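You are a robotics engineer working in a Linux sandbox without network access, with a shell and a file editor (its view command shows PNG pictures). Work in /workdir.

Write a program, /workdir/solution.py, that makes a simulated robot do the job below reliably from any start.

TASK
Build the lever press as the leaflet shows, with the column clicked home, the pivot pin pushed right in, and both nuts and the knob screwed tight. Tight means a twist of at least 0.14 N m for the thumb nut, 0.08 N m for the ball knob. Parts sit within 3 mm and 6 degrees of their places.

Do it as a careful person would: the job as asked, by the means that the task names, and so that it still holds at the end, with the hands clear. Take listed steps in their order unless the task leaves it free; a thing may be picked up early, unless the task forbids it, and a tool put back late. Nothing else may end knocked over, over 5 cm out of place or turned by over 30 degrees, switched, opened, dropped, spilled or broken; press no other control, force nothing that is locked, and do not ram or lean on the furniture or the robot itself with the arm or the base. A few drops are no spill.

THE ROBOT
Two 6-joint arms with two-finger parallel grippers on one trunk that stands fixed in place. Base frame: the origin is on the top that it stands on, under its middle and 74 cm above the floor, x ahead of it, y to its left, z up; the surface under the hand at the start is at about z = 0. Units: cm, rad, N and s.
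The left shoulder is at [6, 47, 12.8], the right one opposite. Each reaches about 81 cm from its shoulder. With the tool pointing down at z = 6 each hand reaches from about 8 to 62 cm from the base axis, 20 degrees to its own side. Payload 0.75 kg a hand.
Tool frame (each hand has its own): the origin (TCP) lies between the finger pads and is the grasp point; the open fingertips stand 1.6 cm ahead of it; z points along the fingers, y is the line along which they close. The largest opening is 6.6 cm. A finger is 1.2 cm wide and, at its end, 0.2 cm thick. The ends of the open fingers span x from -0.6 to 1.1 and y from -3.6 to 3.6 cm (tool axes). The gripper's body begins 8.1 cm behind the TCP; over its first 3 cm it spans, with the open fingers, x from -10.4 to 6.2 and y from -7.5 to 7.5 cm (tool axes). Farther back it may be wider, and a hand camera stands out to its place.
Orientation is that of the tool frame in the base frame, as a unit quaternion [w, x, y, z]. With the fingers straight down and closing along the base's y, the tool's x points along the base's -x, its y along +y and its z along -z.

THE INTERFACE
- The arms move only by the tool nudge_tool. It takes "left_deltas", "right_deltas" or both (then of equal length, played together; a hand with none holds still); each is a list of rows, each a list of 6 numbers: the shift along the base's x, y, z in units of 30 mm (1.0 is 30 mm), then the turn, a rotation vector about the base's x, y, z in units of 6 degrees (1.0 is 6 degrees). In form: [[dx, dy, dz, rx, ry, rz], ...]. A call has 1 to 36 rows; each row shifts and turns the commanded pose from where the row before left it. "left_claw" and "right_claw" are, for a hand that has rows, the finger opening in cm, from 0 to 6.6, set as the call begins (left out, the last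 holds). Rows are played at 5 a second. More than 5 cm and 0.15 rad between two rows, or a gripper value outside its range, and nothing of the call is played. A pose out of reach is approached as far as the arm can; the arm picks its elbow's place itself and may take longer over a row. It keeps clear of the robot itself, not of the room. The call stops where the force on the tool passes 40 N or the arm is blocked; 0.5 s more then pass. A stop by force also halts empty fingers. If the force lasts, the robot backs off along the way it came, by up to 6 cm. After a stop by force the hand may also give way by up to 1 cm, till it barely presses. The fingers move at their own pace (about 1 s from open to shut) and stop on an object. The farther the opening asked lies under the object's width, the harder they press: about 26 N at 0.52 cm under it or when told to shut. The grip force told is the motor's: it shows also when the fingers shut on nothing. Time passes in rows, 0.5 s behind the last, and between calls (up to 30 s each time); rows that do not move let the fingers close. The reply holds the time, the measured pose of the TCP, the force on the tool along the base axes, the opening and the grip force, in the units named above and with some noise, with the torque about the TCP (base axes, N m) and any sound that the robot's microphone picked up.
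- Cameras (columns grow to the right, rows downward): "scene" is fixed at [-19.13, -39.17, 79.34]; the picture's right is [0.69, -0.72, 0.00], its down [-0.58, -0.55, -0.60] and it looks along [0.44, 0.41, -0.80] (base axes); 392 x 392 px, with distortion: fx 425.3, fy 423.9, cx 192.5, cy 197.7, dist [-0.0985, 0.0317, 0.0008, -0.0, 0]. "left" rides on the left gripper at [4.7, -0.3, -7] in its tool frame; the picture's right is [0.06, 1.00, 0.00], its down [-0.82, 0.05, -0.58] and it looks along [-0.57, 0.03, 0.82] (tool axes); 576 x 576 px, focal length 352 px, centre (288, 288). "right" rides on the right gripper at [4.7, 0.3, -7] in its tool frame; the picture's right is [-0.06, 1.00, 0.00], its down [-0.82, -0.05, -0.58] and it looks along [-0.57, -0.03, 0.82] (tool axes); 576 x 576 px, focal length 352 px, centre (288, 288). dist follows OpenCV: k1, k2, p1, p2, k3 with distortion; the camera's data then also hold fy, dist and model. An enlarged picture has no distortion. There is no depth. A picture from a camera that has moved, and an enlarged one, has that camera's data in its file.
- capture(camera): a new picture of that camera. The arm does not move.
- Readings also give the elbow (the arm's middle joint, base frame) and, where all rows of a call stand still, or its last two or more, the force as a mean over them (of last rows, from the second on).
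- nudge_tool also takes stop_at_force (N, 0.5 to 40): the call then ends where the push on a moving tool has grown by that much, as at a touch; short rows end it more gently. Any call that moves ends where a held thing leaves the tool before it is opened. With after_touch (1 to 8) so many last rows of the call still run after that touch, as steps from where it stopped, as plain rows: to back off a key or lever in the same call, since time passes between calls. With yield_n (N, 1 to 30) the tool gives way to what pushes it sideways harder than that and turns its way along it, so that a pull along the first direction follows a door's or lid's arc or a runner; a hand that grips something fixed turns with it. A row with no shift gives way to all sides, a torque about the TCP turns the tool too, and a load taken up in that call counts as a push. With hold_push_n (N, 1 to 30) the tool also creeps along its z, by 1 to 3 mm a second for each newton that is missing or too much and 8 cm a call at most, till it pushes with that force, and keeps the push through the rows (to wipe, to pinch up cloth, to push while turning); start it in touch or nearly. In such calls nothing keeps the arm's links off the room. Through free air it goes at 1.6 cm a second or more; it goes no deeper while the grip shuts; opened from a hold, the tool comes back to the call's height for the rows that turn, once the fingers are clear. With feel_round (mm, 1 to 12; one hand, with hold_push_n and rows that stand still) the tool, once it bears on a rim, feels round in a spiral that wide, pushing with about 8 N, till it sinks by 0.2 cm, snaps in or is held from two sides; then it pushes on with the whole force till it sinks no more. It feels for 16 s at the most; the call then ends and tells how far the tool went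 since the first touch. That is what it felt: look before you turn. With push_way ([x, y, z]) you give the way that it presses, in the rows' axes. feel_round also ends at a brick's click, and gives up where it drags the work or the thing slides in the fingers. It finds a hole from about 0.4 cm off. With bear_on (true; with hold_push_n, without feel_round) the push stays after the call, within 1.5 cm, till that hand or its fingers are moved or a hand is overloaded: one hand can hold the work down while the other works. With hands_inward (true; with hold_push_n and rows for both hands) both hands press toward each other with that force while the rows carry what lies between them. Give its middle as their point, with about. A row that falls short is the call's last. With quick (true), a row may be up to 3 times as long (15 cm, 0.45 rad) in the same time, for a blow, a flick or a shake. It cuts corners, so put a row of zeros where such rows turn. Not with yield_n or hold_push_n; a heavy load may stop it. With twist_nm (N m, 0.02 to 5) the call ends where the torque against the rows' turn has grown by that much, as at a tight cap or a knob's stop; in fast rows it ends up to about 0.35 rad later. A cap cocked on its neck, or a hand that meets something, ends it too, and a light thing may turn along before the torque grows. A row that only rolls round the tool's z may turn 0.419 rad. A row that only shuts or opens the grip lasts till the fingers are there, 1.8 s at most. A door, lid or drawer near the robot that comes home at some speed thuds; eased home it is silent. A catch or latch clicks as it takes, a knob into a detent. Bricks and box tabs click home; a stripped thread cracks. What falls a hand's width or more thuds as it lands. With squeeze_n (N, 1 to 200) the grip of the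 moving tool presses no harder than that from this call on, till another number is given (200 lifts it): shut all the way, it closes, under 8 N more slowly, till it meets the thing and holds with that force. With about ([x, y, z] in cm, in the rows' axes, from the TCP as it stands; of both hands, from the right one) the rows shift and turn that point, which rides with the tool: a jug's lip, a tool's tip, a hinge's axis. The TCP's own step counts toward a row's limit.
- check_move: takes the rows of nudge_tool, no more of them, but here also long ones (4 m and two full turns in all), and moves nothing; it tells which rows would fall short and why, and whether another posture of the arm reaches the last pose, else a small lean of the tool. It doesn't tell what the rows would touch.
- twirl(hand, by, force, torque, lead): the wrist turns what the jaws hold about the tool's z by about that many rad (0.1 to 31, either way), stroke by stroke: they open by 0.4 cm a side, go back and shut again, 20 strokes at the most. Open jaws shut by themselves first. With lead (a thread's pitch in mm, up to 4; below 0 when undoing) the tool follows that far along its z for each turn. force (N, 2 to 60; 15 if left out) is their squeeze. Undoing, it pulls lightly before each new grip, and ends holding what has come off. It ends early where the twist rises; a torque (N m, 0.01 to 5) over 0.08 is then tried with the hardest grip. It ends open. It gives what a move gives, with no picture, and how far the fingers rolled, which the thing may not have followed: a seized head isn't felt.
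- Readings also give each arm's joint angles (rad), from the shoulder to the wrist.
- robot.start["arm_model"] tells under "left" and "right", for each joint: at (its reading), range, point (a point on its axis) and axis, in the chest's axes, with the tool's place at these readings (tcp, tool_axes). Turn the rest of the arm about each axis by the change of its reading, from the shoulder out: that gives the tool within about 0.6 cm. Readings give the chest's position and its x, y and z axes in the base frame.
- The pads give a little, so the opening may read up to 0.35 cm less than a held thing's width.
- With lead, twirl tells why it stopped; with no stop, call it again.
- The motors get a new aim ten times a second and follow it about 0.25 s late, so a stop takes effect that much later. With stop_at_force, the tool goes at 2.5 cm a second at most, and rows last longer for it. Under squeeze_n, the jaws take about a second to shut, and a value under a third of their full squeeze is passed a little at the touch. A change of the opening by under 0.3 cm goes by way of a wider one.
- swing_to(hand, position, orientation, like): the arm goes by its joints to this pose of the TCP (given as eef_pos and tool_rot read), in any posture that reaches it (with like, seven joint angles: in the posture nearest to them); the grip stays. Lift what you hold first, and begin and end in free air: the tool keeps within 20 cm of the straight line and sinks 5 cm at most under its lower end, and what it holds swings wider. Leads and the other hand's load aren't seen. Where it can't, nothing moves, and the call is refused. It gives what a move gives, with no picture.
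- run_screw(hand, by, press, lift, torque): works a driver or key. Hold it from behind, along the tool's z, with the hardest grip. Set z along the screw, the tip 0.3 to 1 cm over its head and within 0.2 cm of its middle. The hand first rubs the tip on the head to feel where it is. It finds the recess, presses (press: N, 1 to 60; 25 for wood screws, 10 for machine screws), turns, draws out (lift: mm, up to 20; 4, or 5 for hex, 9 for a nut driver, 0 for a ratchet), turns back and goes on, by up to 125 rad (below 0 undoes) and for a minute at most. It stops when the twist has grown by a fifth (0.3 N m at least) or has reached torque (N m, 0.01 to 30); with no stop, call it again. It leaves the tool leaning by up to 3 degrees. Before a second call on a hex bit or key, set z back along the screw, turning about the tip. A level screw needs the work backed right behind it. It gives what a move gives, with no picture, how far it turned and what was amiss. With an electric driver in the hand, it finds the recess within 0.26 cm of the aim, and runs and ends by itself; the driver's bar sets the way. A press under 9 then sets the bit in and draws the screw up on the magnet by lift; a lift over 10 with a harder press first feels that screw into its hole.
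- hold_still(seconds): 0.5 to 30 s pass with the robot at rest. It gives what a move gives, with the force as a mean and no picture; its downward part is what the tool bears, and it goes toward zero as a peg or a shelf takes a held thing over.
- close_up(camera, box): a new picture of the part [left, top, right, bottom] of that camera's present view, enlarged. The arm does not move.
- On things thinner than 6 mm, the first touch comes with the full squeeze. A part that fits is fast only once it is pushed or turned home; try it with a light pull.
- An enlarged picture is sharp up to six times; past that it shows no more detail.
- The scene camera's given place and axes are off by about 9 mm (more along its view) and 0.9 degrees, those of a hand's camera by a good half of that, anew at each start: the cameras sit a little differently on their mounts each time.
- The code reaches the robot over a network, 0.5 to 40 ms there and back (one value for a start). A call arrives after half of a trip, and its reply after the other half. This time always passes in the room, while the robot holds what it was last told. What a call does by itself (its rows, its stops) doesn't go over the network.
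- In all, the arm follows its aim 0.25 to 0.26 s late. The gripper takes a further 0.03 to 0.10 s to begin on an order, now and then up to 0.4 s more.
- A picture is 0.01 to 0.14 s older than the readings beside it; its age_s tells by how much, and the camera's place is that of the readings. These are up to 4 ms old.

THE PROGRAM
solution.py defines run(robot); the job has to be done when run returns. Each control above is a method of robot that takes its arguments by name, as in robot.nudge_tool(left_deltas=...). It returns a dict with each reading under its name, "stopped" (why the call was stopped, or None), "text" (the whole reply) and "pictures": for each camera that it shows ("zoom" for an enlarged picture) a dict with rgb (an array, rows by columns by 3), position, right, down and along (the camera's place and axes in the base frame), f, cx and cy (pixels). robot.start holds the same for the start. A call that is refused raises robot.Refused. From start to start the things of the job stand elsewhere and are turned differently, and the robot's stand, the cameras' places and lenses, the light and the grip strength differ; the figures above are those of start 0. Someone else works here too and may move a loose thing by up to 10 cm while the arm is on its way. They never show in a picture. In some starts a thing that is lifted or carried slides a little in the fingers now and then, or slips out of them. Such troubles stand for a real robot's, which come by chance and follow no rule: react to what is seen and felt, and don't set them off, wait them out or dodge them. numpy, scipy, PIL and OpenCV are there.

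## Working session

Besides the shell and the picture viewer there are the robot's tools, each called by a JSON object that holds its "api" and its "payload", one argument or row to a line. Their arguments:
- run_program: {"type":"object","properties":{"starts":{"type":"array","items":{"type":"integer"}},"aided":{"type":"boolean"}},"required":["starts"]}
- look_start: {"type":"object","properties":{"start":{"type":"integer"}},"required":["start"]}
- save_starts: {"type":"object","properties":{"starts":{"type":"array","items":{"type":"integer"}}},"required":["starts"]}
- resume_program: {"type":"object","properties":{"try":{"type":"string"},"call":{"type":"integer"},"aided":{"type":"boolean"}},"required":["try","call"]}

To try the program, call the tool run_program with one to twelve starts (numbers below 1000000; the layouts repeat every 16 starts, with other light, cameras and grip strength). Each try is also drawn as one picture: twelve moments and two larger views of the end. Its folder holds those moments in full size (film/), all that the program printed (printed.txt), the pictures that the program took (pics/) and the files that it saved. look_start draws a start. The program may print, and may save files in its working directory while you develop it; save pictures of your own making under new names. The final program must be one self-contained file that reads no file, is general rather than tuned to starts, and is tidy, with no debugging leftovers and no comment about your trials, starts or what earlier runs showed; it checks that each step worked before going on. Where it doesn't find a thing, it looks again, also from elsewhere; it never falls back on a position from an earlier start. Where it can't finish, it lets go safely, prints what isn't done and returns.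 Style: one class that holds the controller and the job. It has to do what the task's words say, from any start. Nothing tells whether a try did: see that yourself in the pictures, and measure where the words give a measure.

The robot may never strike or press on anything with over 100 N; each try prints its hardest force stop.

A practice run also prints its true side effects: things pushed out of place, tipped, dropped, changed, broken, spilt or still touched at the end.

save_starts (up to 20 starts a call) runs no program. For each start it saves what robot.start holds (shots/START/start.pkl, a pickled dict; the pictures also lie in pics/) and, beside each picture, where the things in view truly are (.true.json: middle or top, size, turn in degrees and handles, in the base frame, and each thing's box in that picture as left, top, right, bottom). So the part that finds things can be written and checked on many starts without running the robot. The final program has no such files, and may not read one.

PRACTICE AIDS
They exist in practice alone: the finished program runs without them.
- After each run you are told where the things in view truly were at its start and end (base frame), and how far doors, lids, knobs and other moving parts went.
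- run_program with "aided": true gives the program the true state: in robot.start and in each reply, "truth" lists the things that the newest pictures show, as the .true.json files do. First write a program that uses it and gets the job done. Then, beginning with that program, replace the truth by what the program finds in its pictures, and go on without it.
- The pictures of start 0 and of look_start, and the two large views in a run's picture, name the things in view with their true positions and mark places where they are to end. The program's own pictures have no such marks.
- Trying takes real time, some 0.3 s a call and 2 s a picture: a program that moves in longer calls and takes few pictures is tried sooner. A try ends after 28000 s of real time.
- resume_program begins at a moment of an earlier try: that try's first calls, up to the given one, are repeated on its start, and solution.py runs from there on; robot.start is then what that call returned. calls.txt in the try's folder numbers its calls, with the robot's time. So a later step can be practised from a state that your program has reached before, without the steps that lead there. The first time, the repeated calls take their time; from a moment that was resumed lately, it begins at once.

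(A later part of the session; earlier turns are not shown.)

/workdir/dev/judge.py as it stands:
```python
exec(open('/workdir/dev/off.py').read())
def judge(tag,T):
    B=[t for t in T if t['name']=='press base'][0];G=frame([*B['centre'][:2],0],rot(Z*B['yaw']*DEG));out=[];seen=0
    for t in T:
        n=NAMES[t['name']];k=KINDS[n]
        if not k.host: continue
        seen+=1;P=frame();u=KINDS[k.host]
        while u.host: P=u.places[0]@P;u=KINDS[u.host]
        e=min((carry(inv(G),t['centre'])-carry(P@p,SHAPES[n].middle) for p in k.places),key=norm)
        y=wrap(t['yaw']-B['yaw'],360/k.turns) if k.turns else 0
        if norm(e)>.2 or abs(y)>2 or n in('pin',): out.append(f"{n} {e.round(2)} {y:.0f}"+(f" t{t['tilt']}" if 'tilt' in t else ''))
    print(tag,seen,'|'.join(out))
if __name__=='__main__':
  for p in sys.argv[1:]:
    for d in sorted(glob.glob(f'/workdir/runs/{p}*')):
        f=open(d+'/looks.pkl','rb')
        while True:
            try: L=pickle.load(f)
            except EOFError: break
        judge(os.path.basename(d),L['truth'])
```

{"api": "run_program", "payload": {
  "starts": [1792,1795,1800,1803,1805,1806],
  "aided": true
}}

```text
start 1792: the program ran to its end; ended at 733 s after 892 calls; force stops 0; side effects: none; picture: runs/074_start1792/film.png
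truly, at the start (base frame, cm): press base middle [24.8, 2.8, 1.9], turned 65.0 degrees; die plate middle [17.4, 36.9, 0.5], turned 162.0 degrees; brass nest middle [10.0, 11.2, 1.2], turned -175.0 degrees; press head middle [42.6, 33.4, 4.4], turned -74.0 degrees; guide bush middle [33.4, -14.0, 1.9], turned 13.0 degrees; return spring middle [17.1, -10.8, 1.1], turned 49.0 degrees; steel ram middle [24.3, -18.5, 5.2], turned -85.0 degrees; finger guard middle [24.7, -23.7, 3.4], turned -85.0 degrees; red lever middle [9.9, -14.9, 1.6], turned -61.0 degrees; pivot pin middle [25.1, -31.0, 0.9], turned -62.0 degrees; thumb nut middle [15.6, 26.9, 0.7], turned -116.0 degrees; thumb nut middle [9.1, 31.7, 0.7], turned 118.0 degrees; square column middle [26.3, 26.1, 5.6], turned -47.0 degrees; ball knob middle [10.9, -30.5, 1.4], turned 51.0 degrees; leaflet middle [49.6, 3.2, 13.3], turned -94.0 degrees; wooden holder middle [24.5, -21.1, 1.5], turned -85.0 degrees
truly, at the end (base frame, cm): press base middle [24.8, 2.8, 1.9], turned 65.0 degrees; die plate middle [17.4, 36.9, 0.5], turned 162.0 degrees; brass nest middle [10.1, 11.3, 1.2], turned -173.0 degrees; press head middle [42.6, 33.4, 4.4], turned -74.0 degrees; guide bush middle [33.4, -14.0, 1.9], turned 13.0 degrees; return spring middle [17.1, -10.8, 1.1], turned 49.0 degrees; steel ram middle [24.3, -18.5, 5.2], turned -85.0 degrees; finger guard middle [24.7, -23.7, 3.4], turned -85.0 degrees; red lever middle [7.7, -12.2, 6.5], turned -60.0 degrees; pivot pin middle [25.1, -31.0, 0.9], turned -62.0 degrees; thumb nut middle [15.6, 26.9, 0.7], turned -116.0 degrees; thumb nut middle [9.1, 31.7, 0.7], turned 118.0 degrees; square column middle [26.3, 26.1, 5.6], turned -47.0 degrees; ball knob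 middle [10.9, -30.5, 1.4], turned 51.0 degrees; wooden holder middle [24.5, -21.1, 1.5], turned -85.0 degrees
0 down[0 1 0] ->1 down[-1  0  0] UPRIGHT
1 down[0 0 1] ->1 down[-1  0  0] UPRIGHT
2 down[ 0 -1  0] ->3 down[ 0 -1  0] ->1 down[-1  0  0] UPRIGHT
Not fitted: test.

start 1795: the program ran to its end; ended at 532 s after 533 calls; force stops 0; side effects: none; picture: runs/074_start1795/film.png
truly, at the start (base frame, cm): press base middle [26.6, 3.0, 1.9], turned 35.0 degrees; die plate middle [52.4, 38.6, 0.5], turned -81.0 degrees; brass nest middle [18.0, 17.9, 1.2], turned 136.0 degrees; press head middle [28.3, 42.1, 4.4], turned -55.0 degrees; guide bush middle [21.6, -37.0, 1.9], turned 160.0 degrees; return spring middle [23.3, -10.5, 1.1], turned 138.0 degrees; steel ram middle [37.9, -18.7, 5.2], turned -76.0 degrees; finger guard middle [39.2, -23.8, 3.4], turned -76.0 degrees; red lever middle [29.5, -17.4, 1.6], turned -96.0 degrees; pivot pin middle [34.7, -33.7, 0.9], turned -102.0 degrees; thumb nut middle [13.0, 17.5, 0.7], turned -90.0 degrees; thumb nut middle [7.1, 31.1, 0.7], turned 5.0 degrees; square column middle [47.4, 25.2, 5.6], turned -121.0 degrees; ball knob middle [13.4, -33.8, 1.4], turned 43.0 degrees; wooden holder middle [38.5, -21.2, 1.5], turned -76.0 degrees; leaflet middle [58.2, -4.1, 13.3], turned -93.0 degrees
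truly, at the end (base frame, cm): press base middle [26.6, 3.0, 1.9], turned 35.0 degrees; die plate middle [52.4, 38.6, 0.5], turned -81.0 degrees; brass nest middle [18.0, 17.9, 1.2], turned 136.0 degrees; press head middle [28.3, 42.1, 4.4], turned -55.0 degrees; guide bush middle [21.6, -37.0, 1.9], turned 160.0 degrees; return spring middle [23.3, -10.5, 1.1], turned 138.0 degrees; steel ram middle [37.9, -18.7, 5.2], turned -76.0 degrees; finger guard middle [39.2, -23.8, 3.4], turned -76.0 degrees; red lever middle [11.4, 8.6, 1.6], turned 30.0 degrees; pivot pin middle [34.7, -33.7, 0.9], turned -102.0 degrees; thumb nut middle [13.0, 17.5, 0.7], turned -90.0 degrees; thumb nut middle [7.1, 31.1, 0.7], turned 5.0 degrees; square column middle [47.4, 25.2, 5.6], turned -121.0 degrees; ball knob middle [13.4, -33.8, 1.4], turned 43.0 degrees; wooden holder middle [38.5, -21.2, 1.5], turned -76.0 degrees
0 down[ 0  0 -1] UPRIGHT
1 down[0 1 0] ->1 down[-1  0  0] UPRIGHT
2 the lever is not where it was down[ 0 -1  0] ->1 down[-1  0  0] ->0 down[ 0  0 -1] UPRIGHT
Not fitted: test.

start 1800: the program ran to its end; ended at 631 s after 584 calls; force stops 0; side effects: none; picture: runs/074_start1800/film.png
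truly, at the start (base frame, cm): press base middle [24.8, -3.5, 1.9], turned -140.0 degrees; die plate middle [2.9, 8.7, 0.5], turned -82.0 degrees; brass nest middle [25.8, 11.7, 1.2], turned -42.0 degrees; press head middle [44.5, 26.4, 4.4], turned 67.0 degrees; guide bush middle [40.8, -33.6, 1.9], turned 152.0 degrees; return spring middle [39.8, -29.2, 1.1], turned 167.0 degrees; steel ram middle [34.4, -18.3, 5.2], turned -84.0 degrees; finger guard middle [34.9, -23.4, 3.4], turned -84.0 degrees; red lever middle [21.9, -23.7, 1.6], turned -136.0 degrees; pivot pin middle [8.7, -30.2, 0.9], turned -73.0 degrees; thumb nut middle [12.2, 30.8, 0.7], turned -29.0 degrees; thumb nut middle [8.8, 35.6, 0.7], turned -19.0 degrees; square column middle [27.2, 21.6, 5.6], turned -48.0 degrees; ball knob middle [22.4, -36.2, 1.4], turned 164.0 degrees; wooden holder middle [34.7, -20.9, 1.5], turned -84.0 degrees; leaflet middle [55.1, -4.5, 13.3], turned -89.0 degrees
truly, at the end (base frame, cm): press base middle [24.8, -3.5, 1.9], turned -140.0 degrees; die plate middle [2.9, 8.7, 0.5], turned -82.0 degrees; brass nest middle [25.8, 11.7, 1.2], turned -42.0 degrees; press head middle [44.5, 26.4, 4.4], turned 67.0 degrees; guide bush middle [40.8, -33.6, 1.9], turned 152.0 degrees; return spring middle [39.8, -29.2, 1.1], turned 167.0 degrees; steel ram middle [34.4, -18.3, 5.2], turned -84.0 degrees; finger guard middle [34.9, -23.4, 3.4], turned -84.0 degrees; red lever middle [8.2, -14.9, 1.6], turned 0.0 degrees; pivot pin middle [8.7, -30.2, 0.9], turned -73.0 degrees; thumb nut middle [12.2, 30.8, 0.7], turned -29.0 degrees; thumb nut middle [8.8, 35.6, 0.7], turned -19.0 degrees; square column middle [27.2, 21.6, 5.6], turned -48.0 degrees; ball knob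 middle [22.4, -36.2, 1.4], turned 164.0 degrees; wooden holder middle [34.7, -20.9, 1.5], turned -84.0 degrees
0 down[ 0 -1  0] ->1 down[-1  0  0] UPRIGHT
1 down[ 0  0 -1] UPRIGHT
2 down[ 0  1 -1] the fingers missed the lever down[ 0  1 -1] ->1 down[-1  0  0] ->0 down[ 0  0 -1] UPRIGHT
Not fitted: test.

start 1803: the program ran to its end; ended at 563 s after 499 calls; force stops 0; side effects: none; picture: runs/074_start1803/film.png
truly, at the start (base frame, cm): press base middle [22.9, -13.6, 1.9], turned 76.0 degrees; die plate middle [16.2, 17.5, 0.5], turned 138.0 degrees; brass nest middle [25.4, 32.4, 1.2], turned 22.0 degrees; press head middle [38.8, 15.9, 4.4], turned 129.0 degrees; guide bush middle [28.4, 3.9, 1.9], turned 91.0 degrees; return spring middle [37.0, -3.0, 1.1], turned 129.0 degrees; steel ram middle [41.6, -24.8, 5.2], turned -101.0 degrees; finger guard middle [40.6, -29.9, 3.4], turned -101.0 degrees; red lever middle [33.2, -21.0, 1.6], turned -90.0 degrees; pivot pin middle [17.3, -28.2, 0.9], turned -85.0 degrees; thumb nut middle [18.6, 31.3, 0.7], turned 117.0 degrees; thumb nut middle [34.1, 44.3, 0.7], turned -52.0 degrees; square column middle [40.4, 24.2, 5.6], turned -75.0 degrees; ball knob middle [19.3, -40.4, 1.4], turned -141.0 degrees; wooden holder middle [41.1, -27.3, 1.5], turned -101.0 degrees; leaflet middle [57.2, 9.3, 13.3], turned -91.0 degrees
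truly, at the end (base frame, cm): press base middle [22.9, -13.6, 1.9], turned 76.0 degrees; die plate middle [16.2, 17.5, 0.5], turned 138.0 degrees; brass nest middle [25.4, 32.4, 1.2], turned 22.0 degrees; press head middle [38.8, 15.9, 4.4], turned 129.0 degrees; guide bush middle [28.4, 3.9, 1.9], turned 91.0 degrees; return spring middle [37.0, -3.0, 1.1], turned 129.0 degrees; steel ram middle [41.9, -24.8, 5.2], turned -103.0 degrees; finger guard middle [40.8, -29.9, 3.4], turned -102.0 degrees; red lever middle [8.0, -11.4, 1.6], turned -150.0 degrees; pivot pin middle [17.3, -28.2, 0.9], turned -85.0 degrees; thumb nut middle [18.6, 31.3, 0.7], turned 117.0 degrees; thumb nut middle [34.1, 44.3, 0.7], turned -52.0 degrees; square column middle [40.4, 24.2, 5.6], turned -75.0 degrees; ball knob middle [19.3, -40.4, 1.4], turned -141.0 degrees; wooden holder middle [41.3, -27.4, 1.5], turned -103.0 degrees
0 down[0 0 1] ->1 down[-1  0  0] UPRIGHT
1 down[ 0  0 -1] UPRIGHT
2 down[0 1 0] ->1 down[-1  0  0] ->0 down[ 0  0 -1] UPRIGHT
Not fitted: test.

start 1805: the program ran to its end; ended at 366 s after 294 calls; force stops 0; side effects: none; picture: runs/074_start1805/film.png
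truly, at the start (base frame, cm): press base middle [25.4, 3.1, 1.9], turned 92.0 degrees; die plate middle [42.0, 10.6, 0.5], turned -156.0 degrees; brass nest middle [33.3, 33.2, 1.2], turned 108.0 degrees; press head middle [51.7, 37.5, 4.4], turned 79.0 degrees; guide bush middle [28.5, -47.0, 1.9], turned -72.0 degrees; return spring middle [14.6, -25.9, 1.1], turned 69.0 degrees; steel ram middle [36.6, -8.4, 5.2], turned -76.0 degrees; finger guard middle [37.9, -13.4, 3.4], turned -76.0 degrees; red lever middle [26.2, -15.3, 1.6], turned 130.0 degrees; pivot pin middle [35.3, -32.8, 0.9], turned -107.0 degrees; thumb nut middle [34.0, 19.2, 0.7], turned -39.0 degrees; thumb nut middle [19.2, 38.6, 0.7], turned -96.0 degrees; square column middle [54.8, 23.5, 5.6], turned -99.0 degrees; ball knob middle [28.1, -37.1, 1.4], turned -53.0 degrees; wooden holder middle [37.3, -10.9, 1.5], turned -76.0 degrees; leaflet middle [59.0, -1.6, 13.3], turned -94.0 degrees
truly, at the end (base frame, cm): press base middle [25.4, 3.1, 1.9], turned 92.0 degrees; die plate middle [42.0, 10.6, 0.5], turned -156.0 degrees; brass nest middle [33.3, 33.2, 1.2], turned 108.0 degrees; press head middle [51.7, 37.5, 4.4], turned 79.0 degrees; guide bush middle [28.5, -47.0, 1.9], turned -72.0 degrees; return spring middle [14.6, -25.9, 1.1], turned 69.0 degrees; steel ram middle [36.6, -8.4, 5.2], turned -76.0 degrees; finger guard middle [37.9, -13.4, 3.4], turned -76.0 degrees; red lever middle [10.6, -15.3, 1.6], turned 90.0 degrees; pivot pin middle [35.3, -32.8, 0.9], turned -107.0 degrees; thumb nut middle [34.0, 19.2, 0.7], turned -39.0 degrees; thumb nut middle [19.2, 38.6, 0.7], turned -96.0 degrees; square column middle [54.8, 23.5, 5.6], turned -99.0 degrees; ball knob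 middle [28.1, -37.1, 1.4], turned -53.0 degrees; wooden holder middle [37.3, -10.9, 1.5], turned -76.0 degrees
0 down[ 0  0 -1] UPRIGHT
1 down[0 1 0] ->1 down[-1  0  0] UPRIGHT
2 down[ 0  0 -1] UPRIGHT
Not fitted: test.

start 1806: the program ran to its end; ended at 591 s after 480 calls; force stops 0; side effects: none; picture: runs/074_start1806/film.png
truly, at the start (base frame, cm): press base middle [15.7, -0.8, 1.9], turned -110.0 degrees; die plate middle [5.0, 23.1, 0.5], turned 88.0 degrees; brass nest middle [33.1, 5.7, 1.2], turned -58.0 degrees; press head middle [18.5, 41.1, 4.4], turned 39.0 degrees; guide bush middle [7.6, -21.2, 1.9], turned -52.0 degrees; return spring middle [17.5, -22.7, 1.1], turned -38.0 degrees; steel ram middle [32.9, -28.8, 5.2], turned -60.0 degrees; finger guard middle [35.5, -33.3, 3.4], turned -60.0 degrees; red lever middle [37.2, -8.4, 1.6], turned 154.0 degrees; thumb nut middle [16.9, 19.5, 0.7], turned 35.0 degrees; thumb nut middle [21.9, 33.3, 0.7], turned 153.0 degrees; square column middle [37.1, 16.7, 5.6], turned -57.0 degrees; ball knob middle [20.6, -39.8, 1.4], turned -175.0 degrees; wooden holder middle [34.2, -31.0, 1.5], turned -60.0 degrees; leaflet middle [56.4, -2.8, 13.3], turned -90.0 degrees; blue carton middle [17.0, -80.0, 1.7], turned 7.0 degrees
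truly, at the end (base frame, cm): press base middle [15.7, -0.8, 1.9], turned -110.0 degrees; die plate middle [4.8, 23.3, 0.5], turned 90.0 degrees; brass nest middle [33.1, 5.7, 1.2], turned -58.0 degrees; press head middle [18.5, 41.1, 4.4], turned 39.0 degrees; guide bush middle [7.6, -21.2, 1.9], turned -52.0 degrees; return spring middle [17.5, -22.7, 1.1], turned -38.0 degrees; steel ram middle [32.9, -28.8, 5.2], turned -60.0 degrees; finger guard middle [35.5, -33.3, 3.4], turned -60.0 degrees; red lever middle [7.6, 19.3, 0.6], turned 30.0 degrees; pivot pin middle [12.1, -35.3, 0.9], turned -119.0 degrees; thumb nut middle [16.9, 19.5, 0.7], turned 35.0 degrees; thumb nut middle [21.9, 33.3, 0.7], turned 153.0 degrees; square column middle [37.1, 16.7, 5.6], turned -57.0 degrees; ball knob middle [20.6, -39.8, 1.4], turned -175.0 degrees; wooden holder middle [34.2, -31.0, 1.5], turned -60.0 degrees
0 down[ 0 -1  0] ->1 down[-1  0  0] ->0 down[ 0  0 -1] UPRIGHT
1 down[0 1 0] there is no grip that takes the lever to its place down[0 1 0] there is no grip that takes the lever to its place down[0 1 0] there is no grip that takes the lever to its place down[0 1 0] there is no grip that takes the lever to its place down[0 1 0] there is no grip that takes the lever to its place down[0 1 0] there is no grip that takes the lever to its place
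Not fitted: test.
```

```bash
cd /workdir && grep -h "SETBACK" runs/074_*/log.txt | sort | uniq -c; python3 build.py full
```

```text
      1    SETBACK the fingers missed the lever
      1    SETBACK the lever is not where it was
      6    SETBACK there is no grip that takes the lever to its place
```

{"api": "run_program", "payload": {
  "starts": [1808,1809,1810,1811,1812,1813,1814,1815,1820,1821,1822,1823],
  "aided": true
}}

```text
start 1808: the program ran to its end; ended at 1359 s after 1416 calls; force stops 0; side effects: none; picture: runs/075_start1808/film.png
truly, at the start (base frame, cm): press base middle [24.8, 2.8, 1.9], turned 65.0 degrees; die plate middle [17.4, 36.9, 0.5], turned 162.0 degrees; press head middle [42.6, 33.4, 4.4], turned -74.0 degrees; guide bush middle [33.4, -14.0, 1.9], turned 13.0 degrees; return spring middle [17.1, -10.8, 1.1], turned 49.0 degrees; steel ram middle [24.3, -18.5, 5.2], turned -85.0 degrees; finger guard middle [24.7, -23.7, 3.4], turned -85.0 degrees; red lever middle [9.9, -14.9, 1.6], turned -61.0 degrees; pivot pin middle [25.1, -31.0, 0.9], turned -62.0 degrees; thumb nut middle [9.1, 31.7, 0.7], turned 118.0 degrees; square column middle [26.3, 26.1, 5.6], turned -47.0 degrees; ball knob middle [10.9, -30.5, 1.4], turned 51.0 degrees; leaflet middle [49.6, 3.2, 13.3], turned -94.0 degrees; wooden holder middle [24.5, -21.1, 1.5], turned -85.0 degrees
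truly, at the end (base frame, cm): press base middle [23.9, 0.5, 1.9], turned 60.0 degrees; die plate middle [24.2, 0.9, 1.9], turned -120.0 degrees; brass nest middle [24.2, 0.9, 2.6], turned -120.0 degrees; press head middle [22.6, -1.8, 14.8], turned 60.0 degrees; guide bush middle [24.2, 0.9, 12.1], turned 160.0 degrees; return spring middle [24.2, 1.0, 14.6], turned 60.0 degrees; steel ram middle [24.1, 0.9, 11.9], turned -88.0 degrees; finger guard middle [27.2, 6.0, 4.4], turned -120.0 degrees; red lever middle [24.5, 1.6, 18.3], turned 60.0 degrees; pivot pin middle [23.0, -2.6, 18.0], turned 61.0 degrees; thumb nut middle [21.4, 2.5, 3.1], turned -158.0 degrees; thumb nut middle [27.0, -0.7, 3.1], turned -55.0 degrees; square column middle [21.0, -4.7, 7.0], turned 60.0 degrees; ball knob middle [27.3, 6.5, 19.9], turned 41.0 degrees; wooden holder middle [24.4, -21.1, 1.5], turned -85.0 degrees
The press is built.

start 1809: the program ran to its end; ended at 1485 s after 1232 calls; force stops 1, the hardest at 43 N; side effects: none; picture: runs/075_start1809/film.png
truly, at the start (base frame, cm): press base middle [33.9, -7.1, 1.9], turned 176.0 degrees; die plate middle [2.5, 29.0, 0.5], turned 61.0 degrees; brass nest middle [28.3, 6.7, 1.2], turned -10.0 degrees; press head middle [33.1, 12.4, 4.4], turned -179.0 degrees; guide bush middle [37.3, -43.3, 1.9], turned -3.0 degrees; steel ram middle [38.4, -21.0, 5.2], turned -78.0 degrees; finger guard middle [39.5, -26.1, 3.4], turned -78.0 degrees; red lever middle [24.5, -23.6, 1.6], turned 55.0 degrees; pivot pin middle [9.9, -27.2, 0.9], turned -121.0 degrees; thumb nut middle [12.4, 21.3, 0.7], turned 103.0 degrees; thumb nut middle [33.2, 38.7, 0.7], turned -145.0 degrees; square column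 middle [34.3, 18.6, 5.6], turned -95.0 degrees; ball knob middle [7.9, -34.4, 1.4], turned 15.0 degrees; leaflet middle [55.7, -3.4, 13.3], turned -89.0 degrees; wooden holder middle [39.0, -23.5, 1.5], turned -78.0 degrees
truly, at the end (base frame, cm): press base middle [31.6, -10.1, 1.9], turned 174.0 degrees; die plate middle [31.1, -10.0, 1.9], turned -6.0 degrees; brass nest middle [31.1, -10.0, 2.6], turned -7.0 degrees; press head middle [34.2, -10.4, 14.8], turned 174.0 degrees; steel ram middle [31.1, -10.1, 11.9], turned -110.0 degrees; finger guard middle [25.2, -9.4, 4.4], turned 174.0 degrees; red lever middle [30.4, -10.0, 18.3], turned 174.0 degrees; pivot pin middle [34.8, -9.7, 18.0], turned 175.0 degrees; thumb nut middle [30.7, -13.2, 3.1], turned -65.0 degrees; thumb nut middle [31.4, -6.8, 3.1], turned 109.0 degrees; square column middle [37.5, -10.7, 7.0], turned -96.0 degrees; ball knob middle [24.8, -9.4, 19.9], turned -56.0 degrees; wooden holder middle [38.9, -23.6, 1.5], turned -78.0 degrees
Setback: the knob is not where it was.
The press is built.

start 1810: the program ran to its end; ended at 1385 s after 1181 calls; force stops 0; side effects: none; picture: runs/075_start1810/film.png
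truly, at the start (base frame, cm): press base middle [38.7, -14.4, 1.9], turned 178.0 degrees; die plate middle [17.9, -9.4, 0.5], turned 157.0 degrees; brass nest middle [25.3, 5.4, 1.2], turned 171.0 degrees; press head middle [42.1, 32.4, 4.4], turned -171.0 degrees; guide bush middle [28.5, -48.1, 1.9], turned 152.0 degrees; return spring middle [15.8, -26.4, 1.1], turned 130.0 degrees; steel ram middle [41.1, -31.1, 5.2], turned -74.0 degrees; finger guard middle [42.6, -36.1, 3.4], turned -74.0 degrees; red lever middle [31.9, -30.7, 1.6], turned -93.0 degrees; pivot pin middle [26.6, -37.9, 0.9], turned -123.0 degrees; thumb nut middle [20.4, 11.3, 0.7], turned -71.0 degrees; thumb nut middle [26.4, 27.2, 0.7], turned -71.0 degrees; square column middle [46.4, 9.4, 5.6], turned -123.0 degrees; ball knob middle [18.3, -37.4, 1.4], turned 103.0 degrees; wooden holder middle [41.8, -33.6, 1.5], turned -74.0 degrees; leaflet middle [60.7, -14.8, 13.3], turned -89.0 degrees
truly, at the end (base frame, cm): press base middle [38.6, -14.5, 1.9], turned 178.0 degrees; die plate middle [38.1, -14.5, 1.9], turned 179.0 degrees; brass nest middle [38.1, -14.5, 2.6], turned 179.0 degrees; press head middle [41.3, -14.6, 14.8], turned 179.0 degrees; guide bush middle [38.1, -14.5, 12.1], turned 152.0 degrees; return spring middle [38.0, -14.5, 14.6], turned 73.0 degrees; steel ram middle [38.1, -14.5, 11.9], turned -77.0 degrees; finger guard middle [32.2, -14.3, 4.4], turned -1.0 degrees; red lever middle [37.4, -14.5, 18.3], turned 178.0 degrees; pivot pin middle [41.8, -13.9, 18.0], turned 178.0 degrees; thumb nut middle [38.2, -11.3, 3.1], turned -117.0 degrees; thumb nut middle [38.0, -17.7, 3.1], turned -154.0 degrees; square column middle [44.6, -14.7, 7.0], turned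 -91.0 degrees; ball knob middle [31.8, -14.4, 19.9], turned 58.0 degrees; wooden holder middle [41.8, -33.6, 1.5], turned -73.0 degrees
Setback: the nut is not where it was.
The press is built.

start 1811: the program ran to its end; ended at 1338 s after 1267 calls; force stops 0; side effects: none; picture: runs/075_start1811/film.png
truly, at the start (base frame, cm): press base middle [26.6, 3.0, 1.9], turned 35.0 degrees; die plate middle [52.4, 38.6, 0.5], turned -81.0 degrees; brass nest middle [18.0, 17.9, 1.2], turned 136.0 degrees; press head middle [28.3, 42.1, 4.4], turned -55.0 degrees; guide bush middle [21.6, -37.0, 1.9], turned 160.0 degrees; return spring middle [23.3, -10.5, 1.1], turned 138.0 degrees; steel ram middle [37.9, -18.7, 5.2], turned -76.0 degrees; finger guard middle [39.2, -23.8, 3.4], turned -76.0 degrees; red lever middle [29.5, -17.4, 1.6], turned -96.0 degrees; pivot pin middle [34.7, -33.7, 0.9], turned -102.0 degrees; thumb nut middle [13.0, 17.5, 0.7], turned -90.0 degrees; thumb nut middle [7.1, 31.1, 0.7], turned 5.0 degrees; square column middle [47.4, 25.2, 5.6], turned -121.0 degrees; wooden holder middle [38.5, -21.2, 1.5], turned -76.0 degrees; leaflet middle [58.2, -4.1, 13.3], turned -93.0 degrees
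truly, at the end (base frame, cm): press base middle [18.5, -3.0, 1.9], turned 53.0 degrees; die plate middle [18.8, -2.6, 1.9], turned -127.0 degrees; brass nest middle [18.8, -2.7, 2.6], turned -127.0 degrees; press head middle [16.9, -5.1, 14.8], turned 53.0 degrees; guide bush middle [18.9, -2.6, 12.1], turned 3.0 degrees; return spring middle [18.9, -2.5, 14.6], turned 38.0 degrees; steel ram middle [18.9, -2.6, 11.9], turned 102.0 degrees; finger guard middle [22.4, 2.1, 4.4], turned -127.0 degrees; red lever middle [19.3, -2.1, 18.3], turned 52.0 degrees; pivot pin middle [17.2, -6.0, 18.0], turned 54.0 degrees; thumb nut middle [16.3, -0.7, 3.1], turned 88.0 degrees; thumb nut middle [21.4, -4.5, 3.1], turned -58.0 degrees; square column middle [14.9, -7.8, 7.0], turned 53.0 degrees; ball knob middle [22.7, 2.4, 19.9], turned -165.0 degrees; wooden holder middle [38.4, -21.3, 1.5], turned -76.0 degrees
Setback: the nut has slid in the fingers.
The press is built.

start 1812: the program ran to its end; ended at 1610 s after 1657 calls; force stops 0; side effects: none; picture: runs/075_start1812/film.png
truly, at the start (base frame, cm): press base middle [19.5, 4.4, 1.9], turned 36.0 degrees; die plate middle [16.3, 24.3, 0.5], turned -17.0 degrees; brass nest middle [36.0, 19.3, 1.2], turned 29.0 degrees; press head middle [27.0, 41.7, 4.4], turned 169.0 degrees; guide bush middle [9.9, -8.6, 1.9], turned -75.0 degrees; return spring middle [17.4, -26.0, 1.1], turned 90.0 degrees; steel ram middle [34.0, -19.3, 5.2], turned -121.0 degrees; finger guard middle [31.4, -23.7, 3.4], turned -121.0 degrees; red lever middle [21.4, -19.5, 1.6], turned -95.0 degrees; pivot pin middle [14.0, -20.4, 0.9], turned -125.0 degrees; thumb nut middle [-6.3, 27.6, 0.7],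 turned 43.0 degrees; thumb nut middle [17.6, 40.2, 0.7], turned 0.0 degrees; square column middle [22.9, 27.6, 5.6], turned -62.0 degrees; wooden holder middle [32.7, -21.5, 1.5], turned -121.0 degrees; leaflet middle [50.1, 12.5, 13.3], turned -88.0 degrees
truly, at the end (base frame, cm): press base middle [19.8, 1.1, 1.9], turned 48.0 degrees; die plate middle [20.1, 1.4, 1.9], turned 48.0 degrees; brass nest middle [20.1, 1.4, 2.6], turned 48.0 degrees; press head middle [18.0, -0.9, 14.8], turned 48.0 degrees; guide bush middle [20.1, 1.5, 12.2], turned -78.0 degrees; return spring middle [20.1, 1.5, 14.6], turned -67.0 degrees; steel ram middle [20.1, 1.5, 11.9], turned -116.0 degrees; finger guard middle [24.1, 5.8, 4.4], turned -132.0 degrees; red lever middle [20.5, 2.1, 18.3], turned 48.0 degrees; pivot pin middle [18.2, -1.7, 18.0], turned 48.0 degrees; thumb nut middle [17.8, 3.6, 3.1], turned -80.0 degrees; thumb nut middle [22.5, -0.7, 3.1], turned -6.0 degrees; square column middle [15.8, -3.4, 7.0], turned 48.0 degrees; ball knob middle [24.2, 6.3, 19.9], turned -102.0 degrees; wooden holder middle [32.6, -21.6, 1.5], turned -120.0 degrees; leaflet middle [50.1, 12.5, 13.3], turned -88.0 degrees
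Setback: the nut slipped out of the fingers.
Setback: the pin is not where it was.
The press is built.

start 1813: the program ran to its end; ended at 1193 s after 1182 calls; force stops 0; side effects: none; picture: runs/075_start1813/film.png
truly, at the start (base frame, cm): press base middle [30.0, 0.0, 1.9], turned 142.0 degrees; die plate middle [37.6, 41.4, 0.5], turned 46.0 degrees; brass nest middle [44.8, 30.8, 1.2], turned -108.0 degrees; press head middle [31.3, 13.3, 4.4], turned 4.0 degrees; guide bush middle [10.3, -29.8, 1.9], turned 36.0 degrees; return spring middle [21.1, -41.5, 1.1], turned 50.0 degrees; steel ram middle [35.0, -15.5, 5.2], turned -85.0 degrees; finger guard middle [35.5, -20.7, 3.4], turned -85.0 degrees; red lever middle [28.6, -23.9, 1.6], turned -85.0 degrees; pivot pin middle [21.3, -19.5, 0.9], turned -98.0 degrees; thumb nut middle [9.7, 24.2, 0.7], turned 46.0 degrees; thumb nut middle [21.6, 43.5, 0.7], turned -39.0 degrees; square column middle [27.2, 30.5, 5.6], turned -58.0 degrees; ball knob middle [4.7, -31.7, 1.4], turned 118.0 degrees; wooden holder middle [35.3, -18.1, 1.5], turned -85.0 degrees; leaflet middle [54.2, -0.9, 13.3], turned -88.0 degrees
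truly, at the end (base frame, cm): press base middle [18.9, -4.9, 1.9], turned 136.0 degrees; die plate middle [18.6, -4.6, 1.9], turned -44.0 degrees; brass nest middle [18.6, -4.6, 2.6], turned 136.0 degrees; press head middle [20.8, -6.8, 14.8], turned 136.0 degrees; guide bush middle [18.5, -4.5, 12.2], turned -81.0 degrees; return spring middle [18.5, -4.5, 14.6], turned -9.0 degrees; steel ram middle [18.5, -4.5, 11.9], turned -149.0 degrees; finger guard middle [14.3, -0.4, 4.4], turned -44.0 degrees; red lever middle [6.5, 5.4, 1.1], turned -41.0 degrees; pivot pin middle [21.3, -19.5, 0.9], turned -98.0 degrees; thumb nut middle [20.8, -2.3, 3.1], turned -130.0 degrees; thumb nut middle [16.3, -6.9, 3.1], turned -123.0 degrees; square column middle [23.2, -9.1, 7.0], turned 46.0 degrees; ball knob middle [4.7, -31.7, 1.4], turned 118.0 degrees; wooden holder middle [35.1, -18.3, 1.5], turned -84.0 degrees
Setback: the lever is not home.
Setback: there is no grip that takes the lever to its place.
Setback: there is no grip that takes the lever to its place.
Setback: there is no grip that takes the lever to its place.
Not fitted: lever, pin, knob.

start 1814: the program ran to its end; ended at 1662 s after 1721 calls; force stops 3, the hardest at 40 N; side effects: none; picture: runs/075_start1814/film.png
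truly, at the start (base frame, cm): press base middle [20.5, -0.4, 1.9], turned -158.0 degrees; die plate middle [-10.9, 36.6, 0.5], turned -156.0 degrees; brass nest middle [2.9, 28.4, 1.2], turned 47.0 degrees; press head middle [20.1, 24.3, 4.4], turned -96.0 degrees; guide bush middle [16.6, 11.7, 1.9], turned 119.0 degrees; return spring middle [40.9, -31.6, 1.1], turned 106.0 degrees; steel ram middle [30.5, -14.8, 5.2], turned -104.0 degrees; finger guard middle [29.3, -19.9, 3.4], turned -104.0 degrees; red lever middle [8.3, -17.8, 1.6], turned 180.0 degrees; pivot pin middle [11.6, -26.8, 0.9], turned -89.0 degrees; thumb nut middle [11.2, 21.1, 0.7], turned -106.0 degrees; thumb nut middle [25.0, 37.3, 0.7], turned 78.0 degrees; square column middle [26.6, 30.1, 5.6], turned -61.0 degrees; ball knob middle [-0.1, -30.7, 1.4], turned -52.0 degrees; leaflet middle [46.4, 4.8, 13.3], turned -89.0 degrees; wooden holder middle [29.9, -17.4, 1.5], turned -104.0 degrees
truly, at the end (base frame, cm): press base middle [20.6, -0.4, 1.9], turned -158.0 degrees; die plate middle [20.1, -0.7, 1.9], turned -158.0 degrees; brass nest middle [20.1, -0.7, 2.6], turned 21.0 degrees; press head middle [23.0, 0.5, 14.8], turned -158.0 degrees; guide bush middle [20.1, -0.7, 12.2], turned -105.0 degrees; return spring middle [20.0, -0.7, 14.6], turned 111.0 degrees; steel ram middle [20.1, -0.6, 11.9], turned -100.0 degrees; finger guard middle [14.6, -2.8, 4.4], turned 22.0 degrees; red lever middle [19.4, -0.8, 18.3], turned -160.0 degrees; pivot pin middle [23.2, 1.4, 18.0], turned -158.0 degrees; thumb nut middle [18.9, 2.3, 3.1], turned -91.0 degrees; thumb nut middle [21.3, -3.6, 3.1], turned 62.0 degrees; square column middle [26.1, 1.8, 7.0], turned -158.0 degrees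; ball knob middle [14.1, -2.7, 19.9], turned -136.0 degrees; wooden holder middle [29.9, -17.4, 1.5], turned -103.0 degrees; leaflet middle [46.4, 4.8, 13.3], turned -89.0 degrees
Setback: the left arm was stopped on its way.
Setback: the left arm was stopped on its way.
Setback: the plate is not where it was.
Setback: the column slipped out of the fingers.
Setback: the lever slipped out of the fingers.
Setback: the lever sticks in the fork.
The press is built.

start 1815: the program ran to its end; ended at 1852 s after 1368 calls; force stops 0; side effects: none; picture: runs/075_start1815/film.png
truly, at the start (base frame, cm): press base middle [24.2, -1.9, 1.9], turned 52.0 degrees; die plate middle [39.5, 14.0, 0.5], turned -87.0 degrees; brass nest middle [40.4, 41.8, 1.2], turned 10.0 degrees; press head middle [15.2, 19.1, 4.4], turned -93.0 degrees; guide bush middle [51.7, -27.4, 1.9], turned 160.0 degrees; return spring middle [37.4, -4.2, 1.1], turned 124.0 degrees; steel ram middle [42.6, -15.5, 5.2], turned -74.0 degrees; finger guard middle [44.1, -20.5, 3.4], turned -74.0 degrees; red lever middle [31.9, -22.7, 1.6], turned -88.0 degrees; pivot pin middle [21.4, -28.6, 0.9], turned -114.0 degrees; thumb nut middle [24.5, 26.5, 0.7], turned 48.0 degrees; thumb nut middle [13.2, 31.8, 0.7], turned -160.0 degrees; square column middle [43.3, 27.5, 5.6], turned -95.0 degrees; ball knob middle [41.7, -44.3, 1.4], turned 52.0 degrees; wooden holder middle [43.3, -18.0, 1.5], turned -74.0 degrees; leaflet middle [60.2, 1.5, 13.3], turned -88.0 degrees
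truly, at the end (base frame, cm): press base middle [15.0, -4.2, 1.9], turned 43.0 degrees; die plate middle [15.4, -3.8, 1.9], turned -137.0 degrees; brass nest middle [15.4, -3.8, 2.6], turned -137.0 degrees; press head middle [13.0, -5.9, 14.8], turned 43.0 degrees; guide bush middle [15.3, -3.8, 12.2], turned -83.0 degrees; return spring middle [15.3, -3.8, 14.6], turned -11.0 degrees; steel ram middle [15.3, -3.8, 11.9], turned 117.0 degrees; finger guard middle [19.7, 0.2, 4.4], turned 43.0 degrees; red lever middle [15.8, -3.4, 18.3], turned 42.0 degrees; pivot pin middle [13.1, -6.8, 18.0], turned 43.0 degrees; thumb nut middle [13.2, -1.5, 3.1], turned -9.0 degrees; thumb nut middle [17.5, -6.2, 3.1], turned 162.0 degrees; square column middle [10.6, -8.2, 7.0], turned 43.0 degrees; ball knob middle [20.0, 0.4, 19.9], turned -100.0 degrees; wooden holder middle [43.3, -18.1, 1.5], turned -74.0 degrees
truly, parts that move: brown box left lid wing turns from 90 (shut) to 0 (open) degrees: 0 at the start, 0 to 0 on the way, 0 at the end
Setback: the guard has slid in the fingers.
Setback: the guard is not where it was.
Setback: the guard is not home.
Setback: the fingers missed the guard.
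Setback: the guard would not go in.
Setback: the knob is not where it was.
The press is built.

start 1820: the program ran to its end; ended at 1333 s after 1127 calls; force stops 1, the hardest at 40 N; side effects: none; picture: runs/075_start1820/film.png
truly, at the start (base frame, cm): press base middle [30.7, 0.9, 1.9], turned -57.0 degrees; die plate middle [22.9, 26.3, 0.5], turned -35.0 degrees; brass nest middle [36.1, 21.3, 1.2], turned -84.0 degrees; press head middle [45.3, 13.5, 4.4], turned -92.0 degrees; guide bush middle [17.1, 0.4, 1.9], turned -144.0 degrees; return spring middle [41.0, -16.4, 1.1], turned 84.0 degrees; steel ram middle [39.1, -25.9, 5.2], turned -61.0 degrees; finger guard middle [41.6, -30.4, 3.4], turned -61.0 degrees; red lever middle [30.6, -28.2, 1.6], turned -89.0 degrees; pivot pin middle [16.0, -30.2, 0.9], turned -65.0 degrees; square column middle [38.4, 28.6, 5.6], turned -102.0 degrees; ball knob middle [26.1, -36.4, 1.4], turned 101.0 degrees; wooden holder middle [40.3, -28.1, 1.5], turned -61.0 degrees; leaflet middle [61.8, 2.1, 13.3], turned -90.0 degrees
truly, at the end (base frame, cm): press base middle [25.8, 0.8, 1.9], turned -82.0 degrees; die plate middle [25.9, 0.2, 1.9], turned -82.0 degrees; brass nest middle [25.9, 0.2, 2.6], turned 98.0 degrees; press head middle [25.5, 3.4, 14.8], turned -83.0 degrees; guide bush middle [25.8, 0.2, 12.1], turned -22.0 degrees; steel ram middle [25.8, 0.2, 11.9], turned -27.0 degrees; finger guard middle [26.7, -5.6, 4.4], turned -82.0 degrees; red lever middle [25.8, -0.4, 18.3], turned -84.0 degrees; pivot pin middle [24.6, 3.8, 18.0], turned -82.0 degrees; thumb nut middle [22.7, -0.1, 3.1], turned 101.0 degrees; square column middle [25.0, 6.7, 7.0], turned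 -173.0 degrees; ball knob middle [26.4, -6.0, 19.9], turned 167.0 degrees; wooden holder middle [40.1, -28.2, 1.5], turned -61.0 degrees; blue carton middle [22.0, -75.0, 1.7], turned 7.0 degrees
Setback: the plate is not where it was.
Setback: the nest has turned in the fingers.
The press is built.

start 1821: the program ran to its end; ended at 1305 s after 1168 calls; force stops 0; side effects: none; picture: runs/075_start1821/film.png
truly, at the start (base frame, cm): press base middle [25.4, 3.1, 1.9], turned 92.0 degrees; die plate middle [42.0, 10.6, 0.5], turned -156.0 degrees; brass nest middle [33.3, 33.2, 1.2], turned 108.0 degrees; press head middle [51.7, 37.5, 4.4], turned 79.0 degrees; guide bush middle [28.5, -47.0, 1.9], turned -72.0 degrees; return spring middle [14.6, -25.9, 1.1], turned 69.0 degrees; steel ram middle [36.6, -8.4, 5.2], turned -76.0 degrees; finger guard middle [37.9, -13.4, 3.4], turned -76.0 degrees; red lever middle [26.2, -15.3, 1.6], turned 130.0 degrees; pivot pin middle [35.3, -32.8, 0.9], turned -107.0 degrees; thumb nut middle [34.0, 19.2, 0.7], turned -39.0 degrees; thumb nut middle [19.2, 38.6, 0.7], turned -96.0 degrees; square column middle [54.8, 23.5, 5.6], turned -99.0 degrees; ball knob middle [28.1, -37.1, 1.4], turned -53.0 degrees; wooden holder middle [37.3, -10.9, 1.5], turned -76.0 degrees; leaflet middle [59.0, -1.6, 13.3], turned -94.0 degrees
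truly, at the end (base frame, cm): press base middle [15.7, 0.8, 1.9], turned 64.0 degrees; die plate middle [16.0, 1.3, 1.9], turned -116.0 degrees; brass nest middle [16.0, 1.4, 2.6], turned 64.0 degrees; press head middle [14.5, -1.5, 14.8], turned 64.0 degrees; guide bush middle [15.9, 1.3, 12.2], turned 179.0 degrees; return spring middle [15.9, 1.4, 14.6], turned -105.0 degrees; steel ram middle [15.9, 1.3, 11.9], turned -56.0 degrees; finger guard middle [18.5, 6.6, 4.4], turned -116.0 degrees; red lever middle [16.3, 1.9, 18.3], turned 62.0 degrees; pivot pin middle [14.9, -2.3, 18.0], turned 64.0 degrees; thumb nut middle [13.1, 2.7, 3.1], turned -109.0 degrees; thumb nut middle [18.8, -0.1, 3.1], turned -160.0 degrees; square column middle [13.1, -4.5, 7.0], turned -116.0 degrees; ball knob middle [18.9, 6.9, 19.9], turned -87.0 degrees; wooden holder middle [37.2, -10.9, 1.5], turned -76.0 degrees
Setback: the nest is not where it was.
Setback: the column slipped out of the fingers.
The press is built.

start 1822: the program ran to its end; ended at 1335 s after 1306 calls; force stops 0; side effects: none; picture: runs/075_start1822/film.png
truly, at the start (base frame, cm): press base middle [15.7, -0.8, 1.9], turned -110.0 degrees; die plate middle [5.0, 23.1, 0.5], turned 88.0 degrees; brass nest middle [33.1, 5.7, 1.2], turned -58.0 degrees; press head middle [18.5, 41.1, 4.4], turned 39.0 degrees; guide bush middle [7.6, -21.2, 1.9], turned -52.0 degrees; return spring middle [17.5, -22.7, 1.1], turned -38.0 degrees; steel ram middle [32.9, -28.8, 5.2], turned -60.0 degrees; finger guard middle [35.5, -33.3, 3.4], turned -60.0 degrees; red lever middle [37.2, -8.4, 1.6], turned 154.0 degrees; pivot pin middle [12.1, -35.3, 0.9], turned -119.0 degrees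; thumb nut middle [16.9, 19.5, 0.7], turned 35.0 degrees; thumb nut middle [21.9, 33.3, 0.7], turned 153.0 degrees; square column middle [37.1, 16.7, 5.6], turned -57.0 degrees; wooden holder middle [34.2, -31.0, 1.5], turned -60.0 degrees; leaflet middle [56.4, -2.8, 13.3], turned -90.0 degrees
truly, at the end (base frame, cm): press base middle [15.6, -0.8, 1.9], turned -110.0 degrees; die plate middle [15.4, -1.2, 1.9], turned 70.0 degrees; brass nest middle [15.4, -1.2, 2.6], turned -110.0 degrees; press head middle [16.6, 1.7, 14.8], turned -110.0 degrees; guide bush middle [15.5, -1.2, 12.1], turned -57.0 degrees; return spring middle [15.5, -1.3, 14.6], turned -25.0 degrees; steel ram middle [15.5, -1.2, 11.9], turned -20.0 degrees; finger guard middle [13.5, -6.8, 4.4], turned 70.0 degrees; red lever middle [15.2, -1.9, 18.3], turned -110.0 degrees; pivot pin middle [16.0, 2.4, 18.0], turned -110.0 degrees; thumb nut middle [12.5, -0.2, 3.1], turned -12.0 degrees; thumb nut middle [18.5, -2.3, 3.1], turned -35.0 degrees; square column middle [17.7, 4.9, 7.0], turned -110.0 degrees; ball knob middle [13.3, -7.2, 19.9], turned -122.0 degrees; wooden holder middle [33.9, -31.1, 1.5], turned -60.0 degrees
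The press is built.

start 1823: the program ran to its end; ended at 1580 s after 1218 calls; force stops 1, the hardest at 40 N; side effects: none; picture: runs/075_start1823/film.png
truly, at the start (base frame, cm): press base middle [37.1, -3.3, 1.9], turned -96.0 degrees; die plate middle [41.7, 12.1, 0.5], turned -117.0 degrees; brass nest middle [20.9, 3.6, 1.2], turned 16.0 degrees; press head middle [35.7, 29.3, 4.4], turned -70.0 degrees; guide bush middle [27.0, 10.6, 1.9], turned 31.0 degrees; return spring middle [44.3, -28.9, 1.1], turned 56.0 degrees; steel ram middle [34.9, -21.0, 5.2], turned -80.0 degrees; finger guard middle [35.8, -26.1, 3.4], turned -80.0 degrees; red lever middle [22.9, -15.0, 1.6], turned -124.0 degrees; pivot pin middle [13.9, -26.6, 0.9], turned -123.0 degrees; square column middle [38.7, 20.2, 5.6], turned -50.0 degrees; ball knob middle [22.8, -44.6, 1.4], turned -59.0 degrees; wooden holder middle [35.4, -23.5, 1.5], turned -80.0 degrees; leaflet middle [60.4, 2.9, 13.3], turned -86.0 degrees
truly, at the end (base frame, cm): press base middle [34.6, -6.0, 1.9], turned -78.0 degrees; die plate middle [34.7, -6.5, 1.9], turned 102.0 degrees; brass nest middle [34.7, -6.5, 2.6], turned -78.0 degrees; press head middle [34.1, -3.4, 14.8], turned -78.0 degrees; guide bush middle [34.7, -6.5, 12.2], turned 85.0 degrees; return spring middle [34.7, -6.5, 14.6], turned 123.0 degrees; steel ram middle [34.7, -6.5, 11.9], turned -41.0 degrees; finger guard middle [35.9, -12.2, 4.4], turned -78.0 degrees; red lever middle [34.9, -7.1, 18.3], turned -79.0 degrees; thumb nut middle [31.6, -7.1, 3.1], turned 92.0 degrees; thumb nut middle [37.8, -5.8, 3.1], turned -120.0 degrees; square column middle [33.4, -0.1, 7.0], turned -78.0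 degrees; ball knob middle [36.0, -12.7, 19.9], turned 43.0 degrees; wooden holder middle [35.1, -23.8, 1.5], turned -79.0 degrees
Setback: the guard would not go in.
Setback: the ram slipped out of the fingers.
The press is built.
```

```bash
cd /workdir; python3 dev/judge.py 075 2>&1 | cut -c1-200 | head -30
```

```text
075_start1808 13 lever [ 0.25  0.03 -0.1 ] 0 t2|pin [ 0.17 -0.02  0.  ] 1 t92|knob [ 0.25  0.06 -0.25] 0 t2
075_start1809 13 lever [ 0.2   0.03 -0.1 ] 0 t2|pin [0.16 0.02 0.  ] 1 t91|knob [ 0.19  0.01 -0.25] 0 t2
075_start1810 13 lever [ 0.2   0.04 -0.1 ] 0 t2|pin [ 0.12  0.04 -0.  ] 0 t91|knob [ 0.15  0.14 -0.25] 0 t2
075_start1811 13 lever [ 0.2 -0.1 -0.1] -1 t2|pin [ 0.12 -0.02 -0.  ] 1 t91|knob [ 0.19 -0.1  -0.25] 0 t2
075_start1812 13 lever [ 0.21  0.15 -0.1 ] 0 t2|pin [0.15 0.07 0.  ] 0 t91|knob [ 0.16  0.21 -0.25] 0 t2
075_start1813 13 lever [ 15.07   1.2  -17.3 ] -177 t174|pin [ -8.57   9.59 -17.1 ] 126 t90|knob [-15.05  29.14 -18.75] 0 t0
075_start1814 13 spring [ 0.17  0.05 -0.1 ] 0 t1|lever [ 0.26 -0.08 -0.1 ] -2 t2|pin [0.22 0.06 0.  ] 0 t91|knob [ 0.24 -0.3  -0.25] 0 t2
075_start1815 13 pin [0.14 0.14 0.  ] 0 t91|knob [ 0.14 -0.05 -0.25] 0 t2
075_start1820 13 lever [ 0.19 -0.17 -0.1 ] -2 t2|pin [ 0.16 -0.02  0.  ] 0 t92|knob [ 0.17 -0.35 -0.25] 0 t2
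075_start1821 13 lever [ 0.25 -0.06 -0.1 ] -2 t2|pin [0.16 0.11 0.  ] 0 t91|knob [ 0.24 -0.2  -0.25] 0 t2
075_start1822 13 pin [0.16 0.03 0.  ] 0 t91|knob [ 0.15  0.03 -0.25] 0 t2
075_start1823 13 pin [0.19 0.08 0.  ] 0 t91|knob [ 0.19 -0.02 -0.25] 0 t2
```

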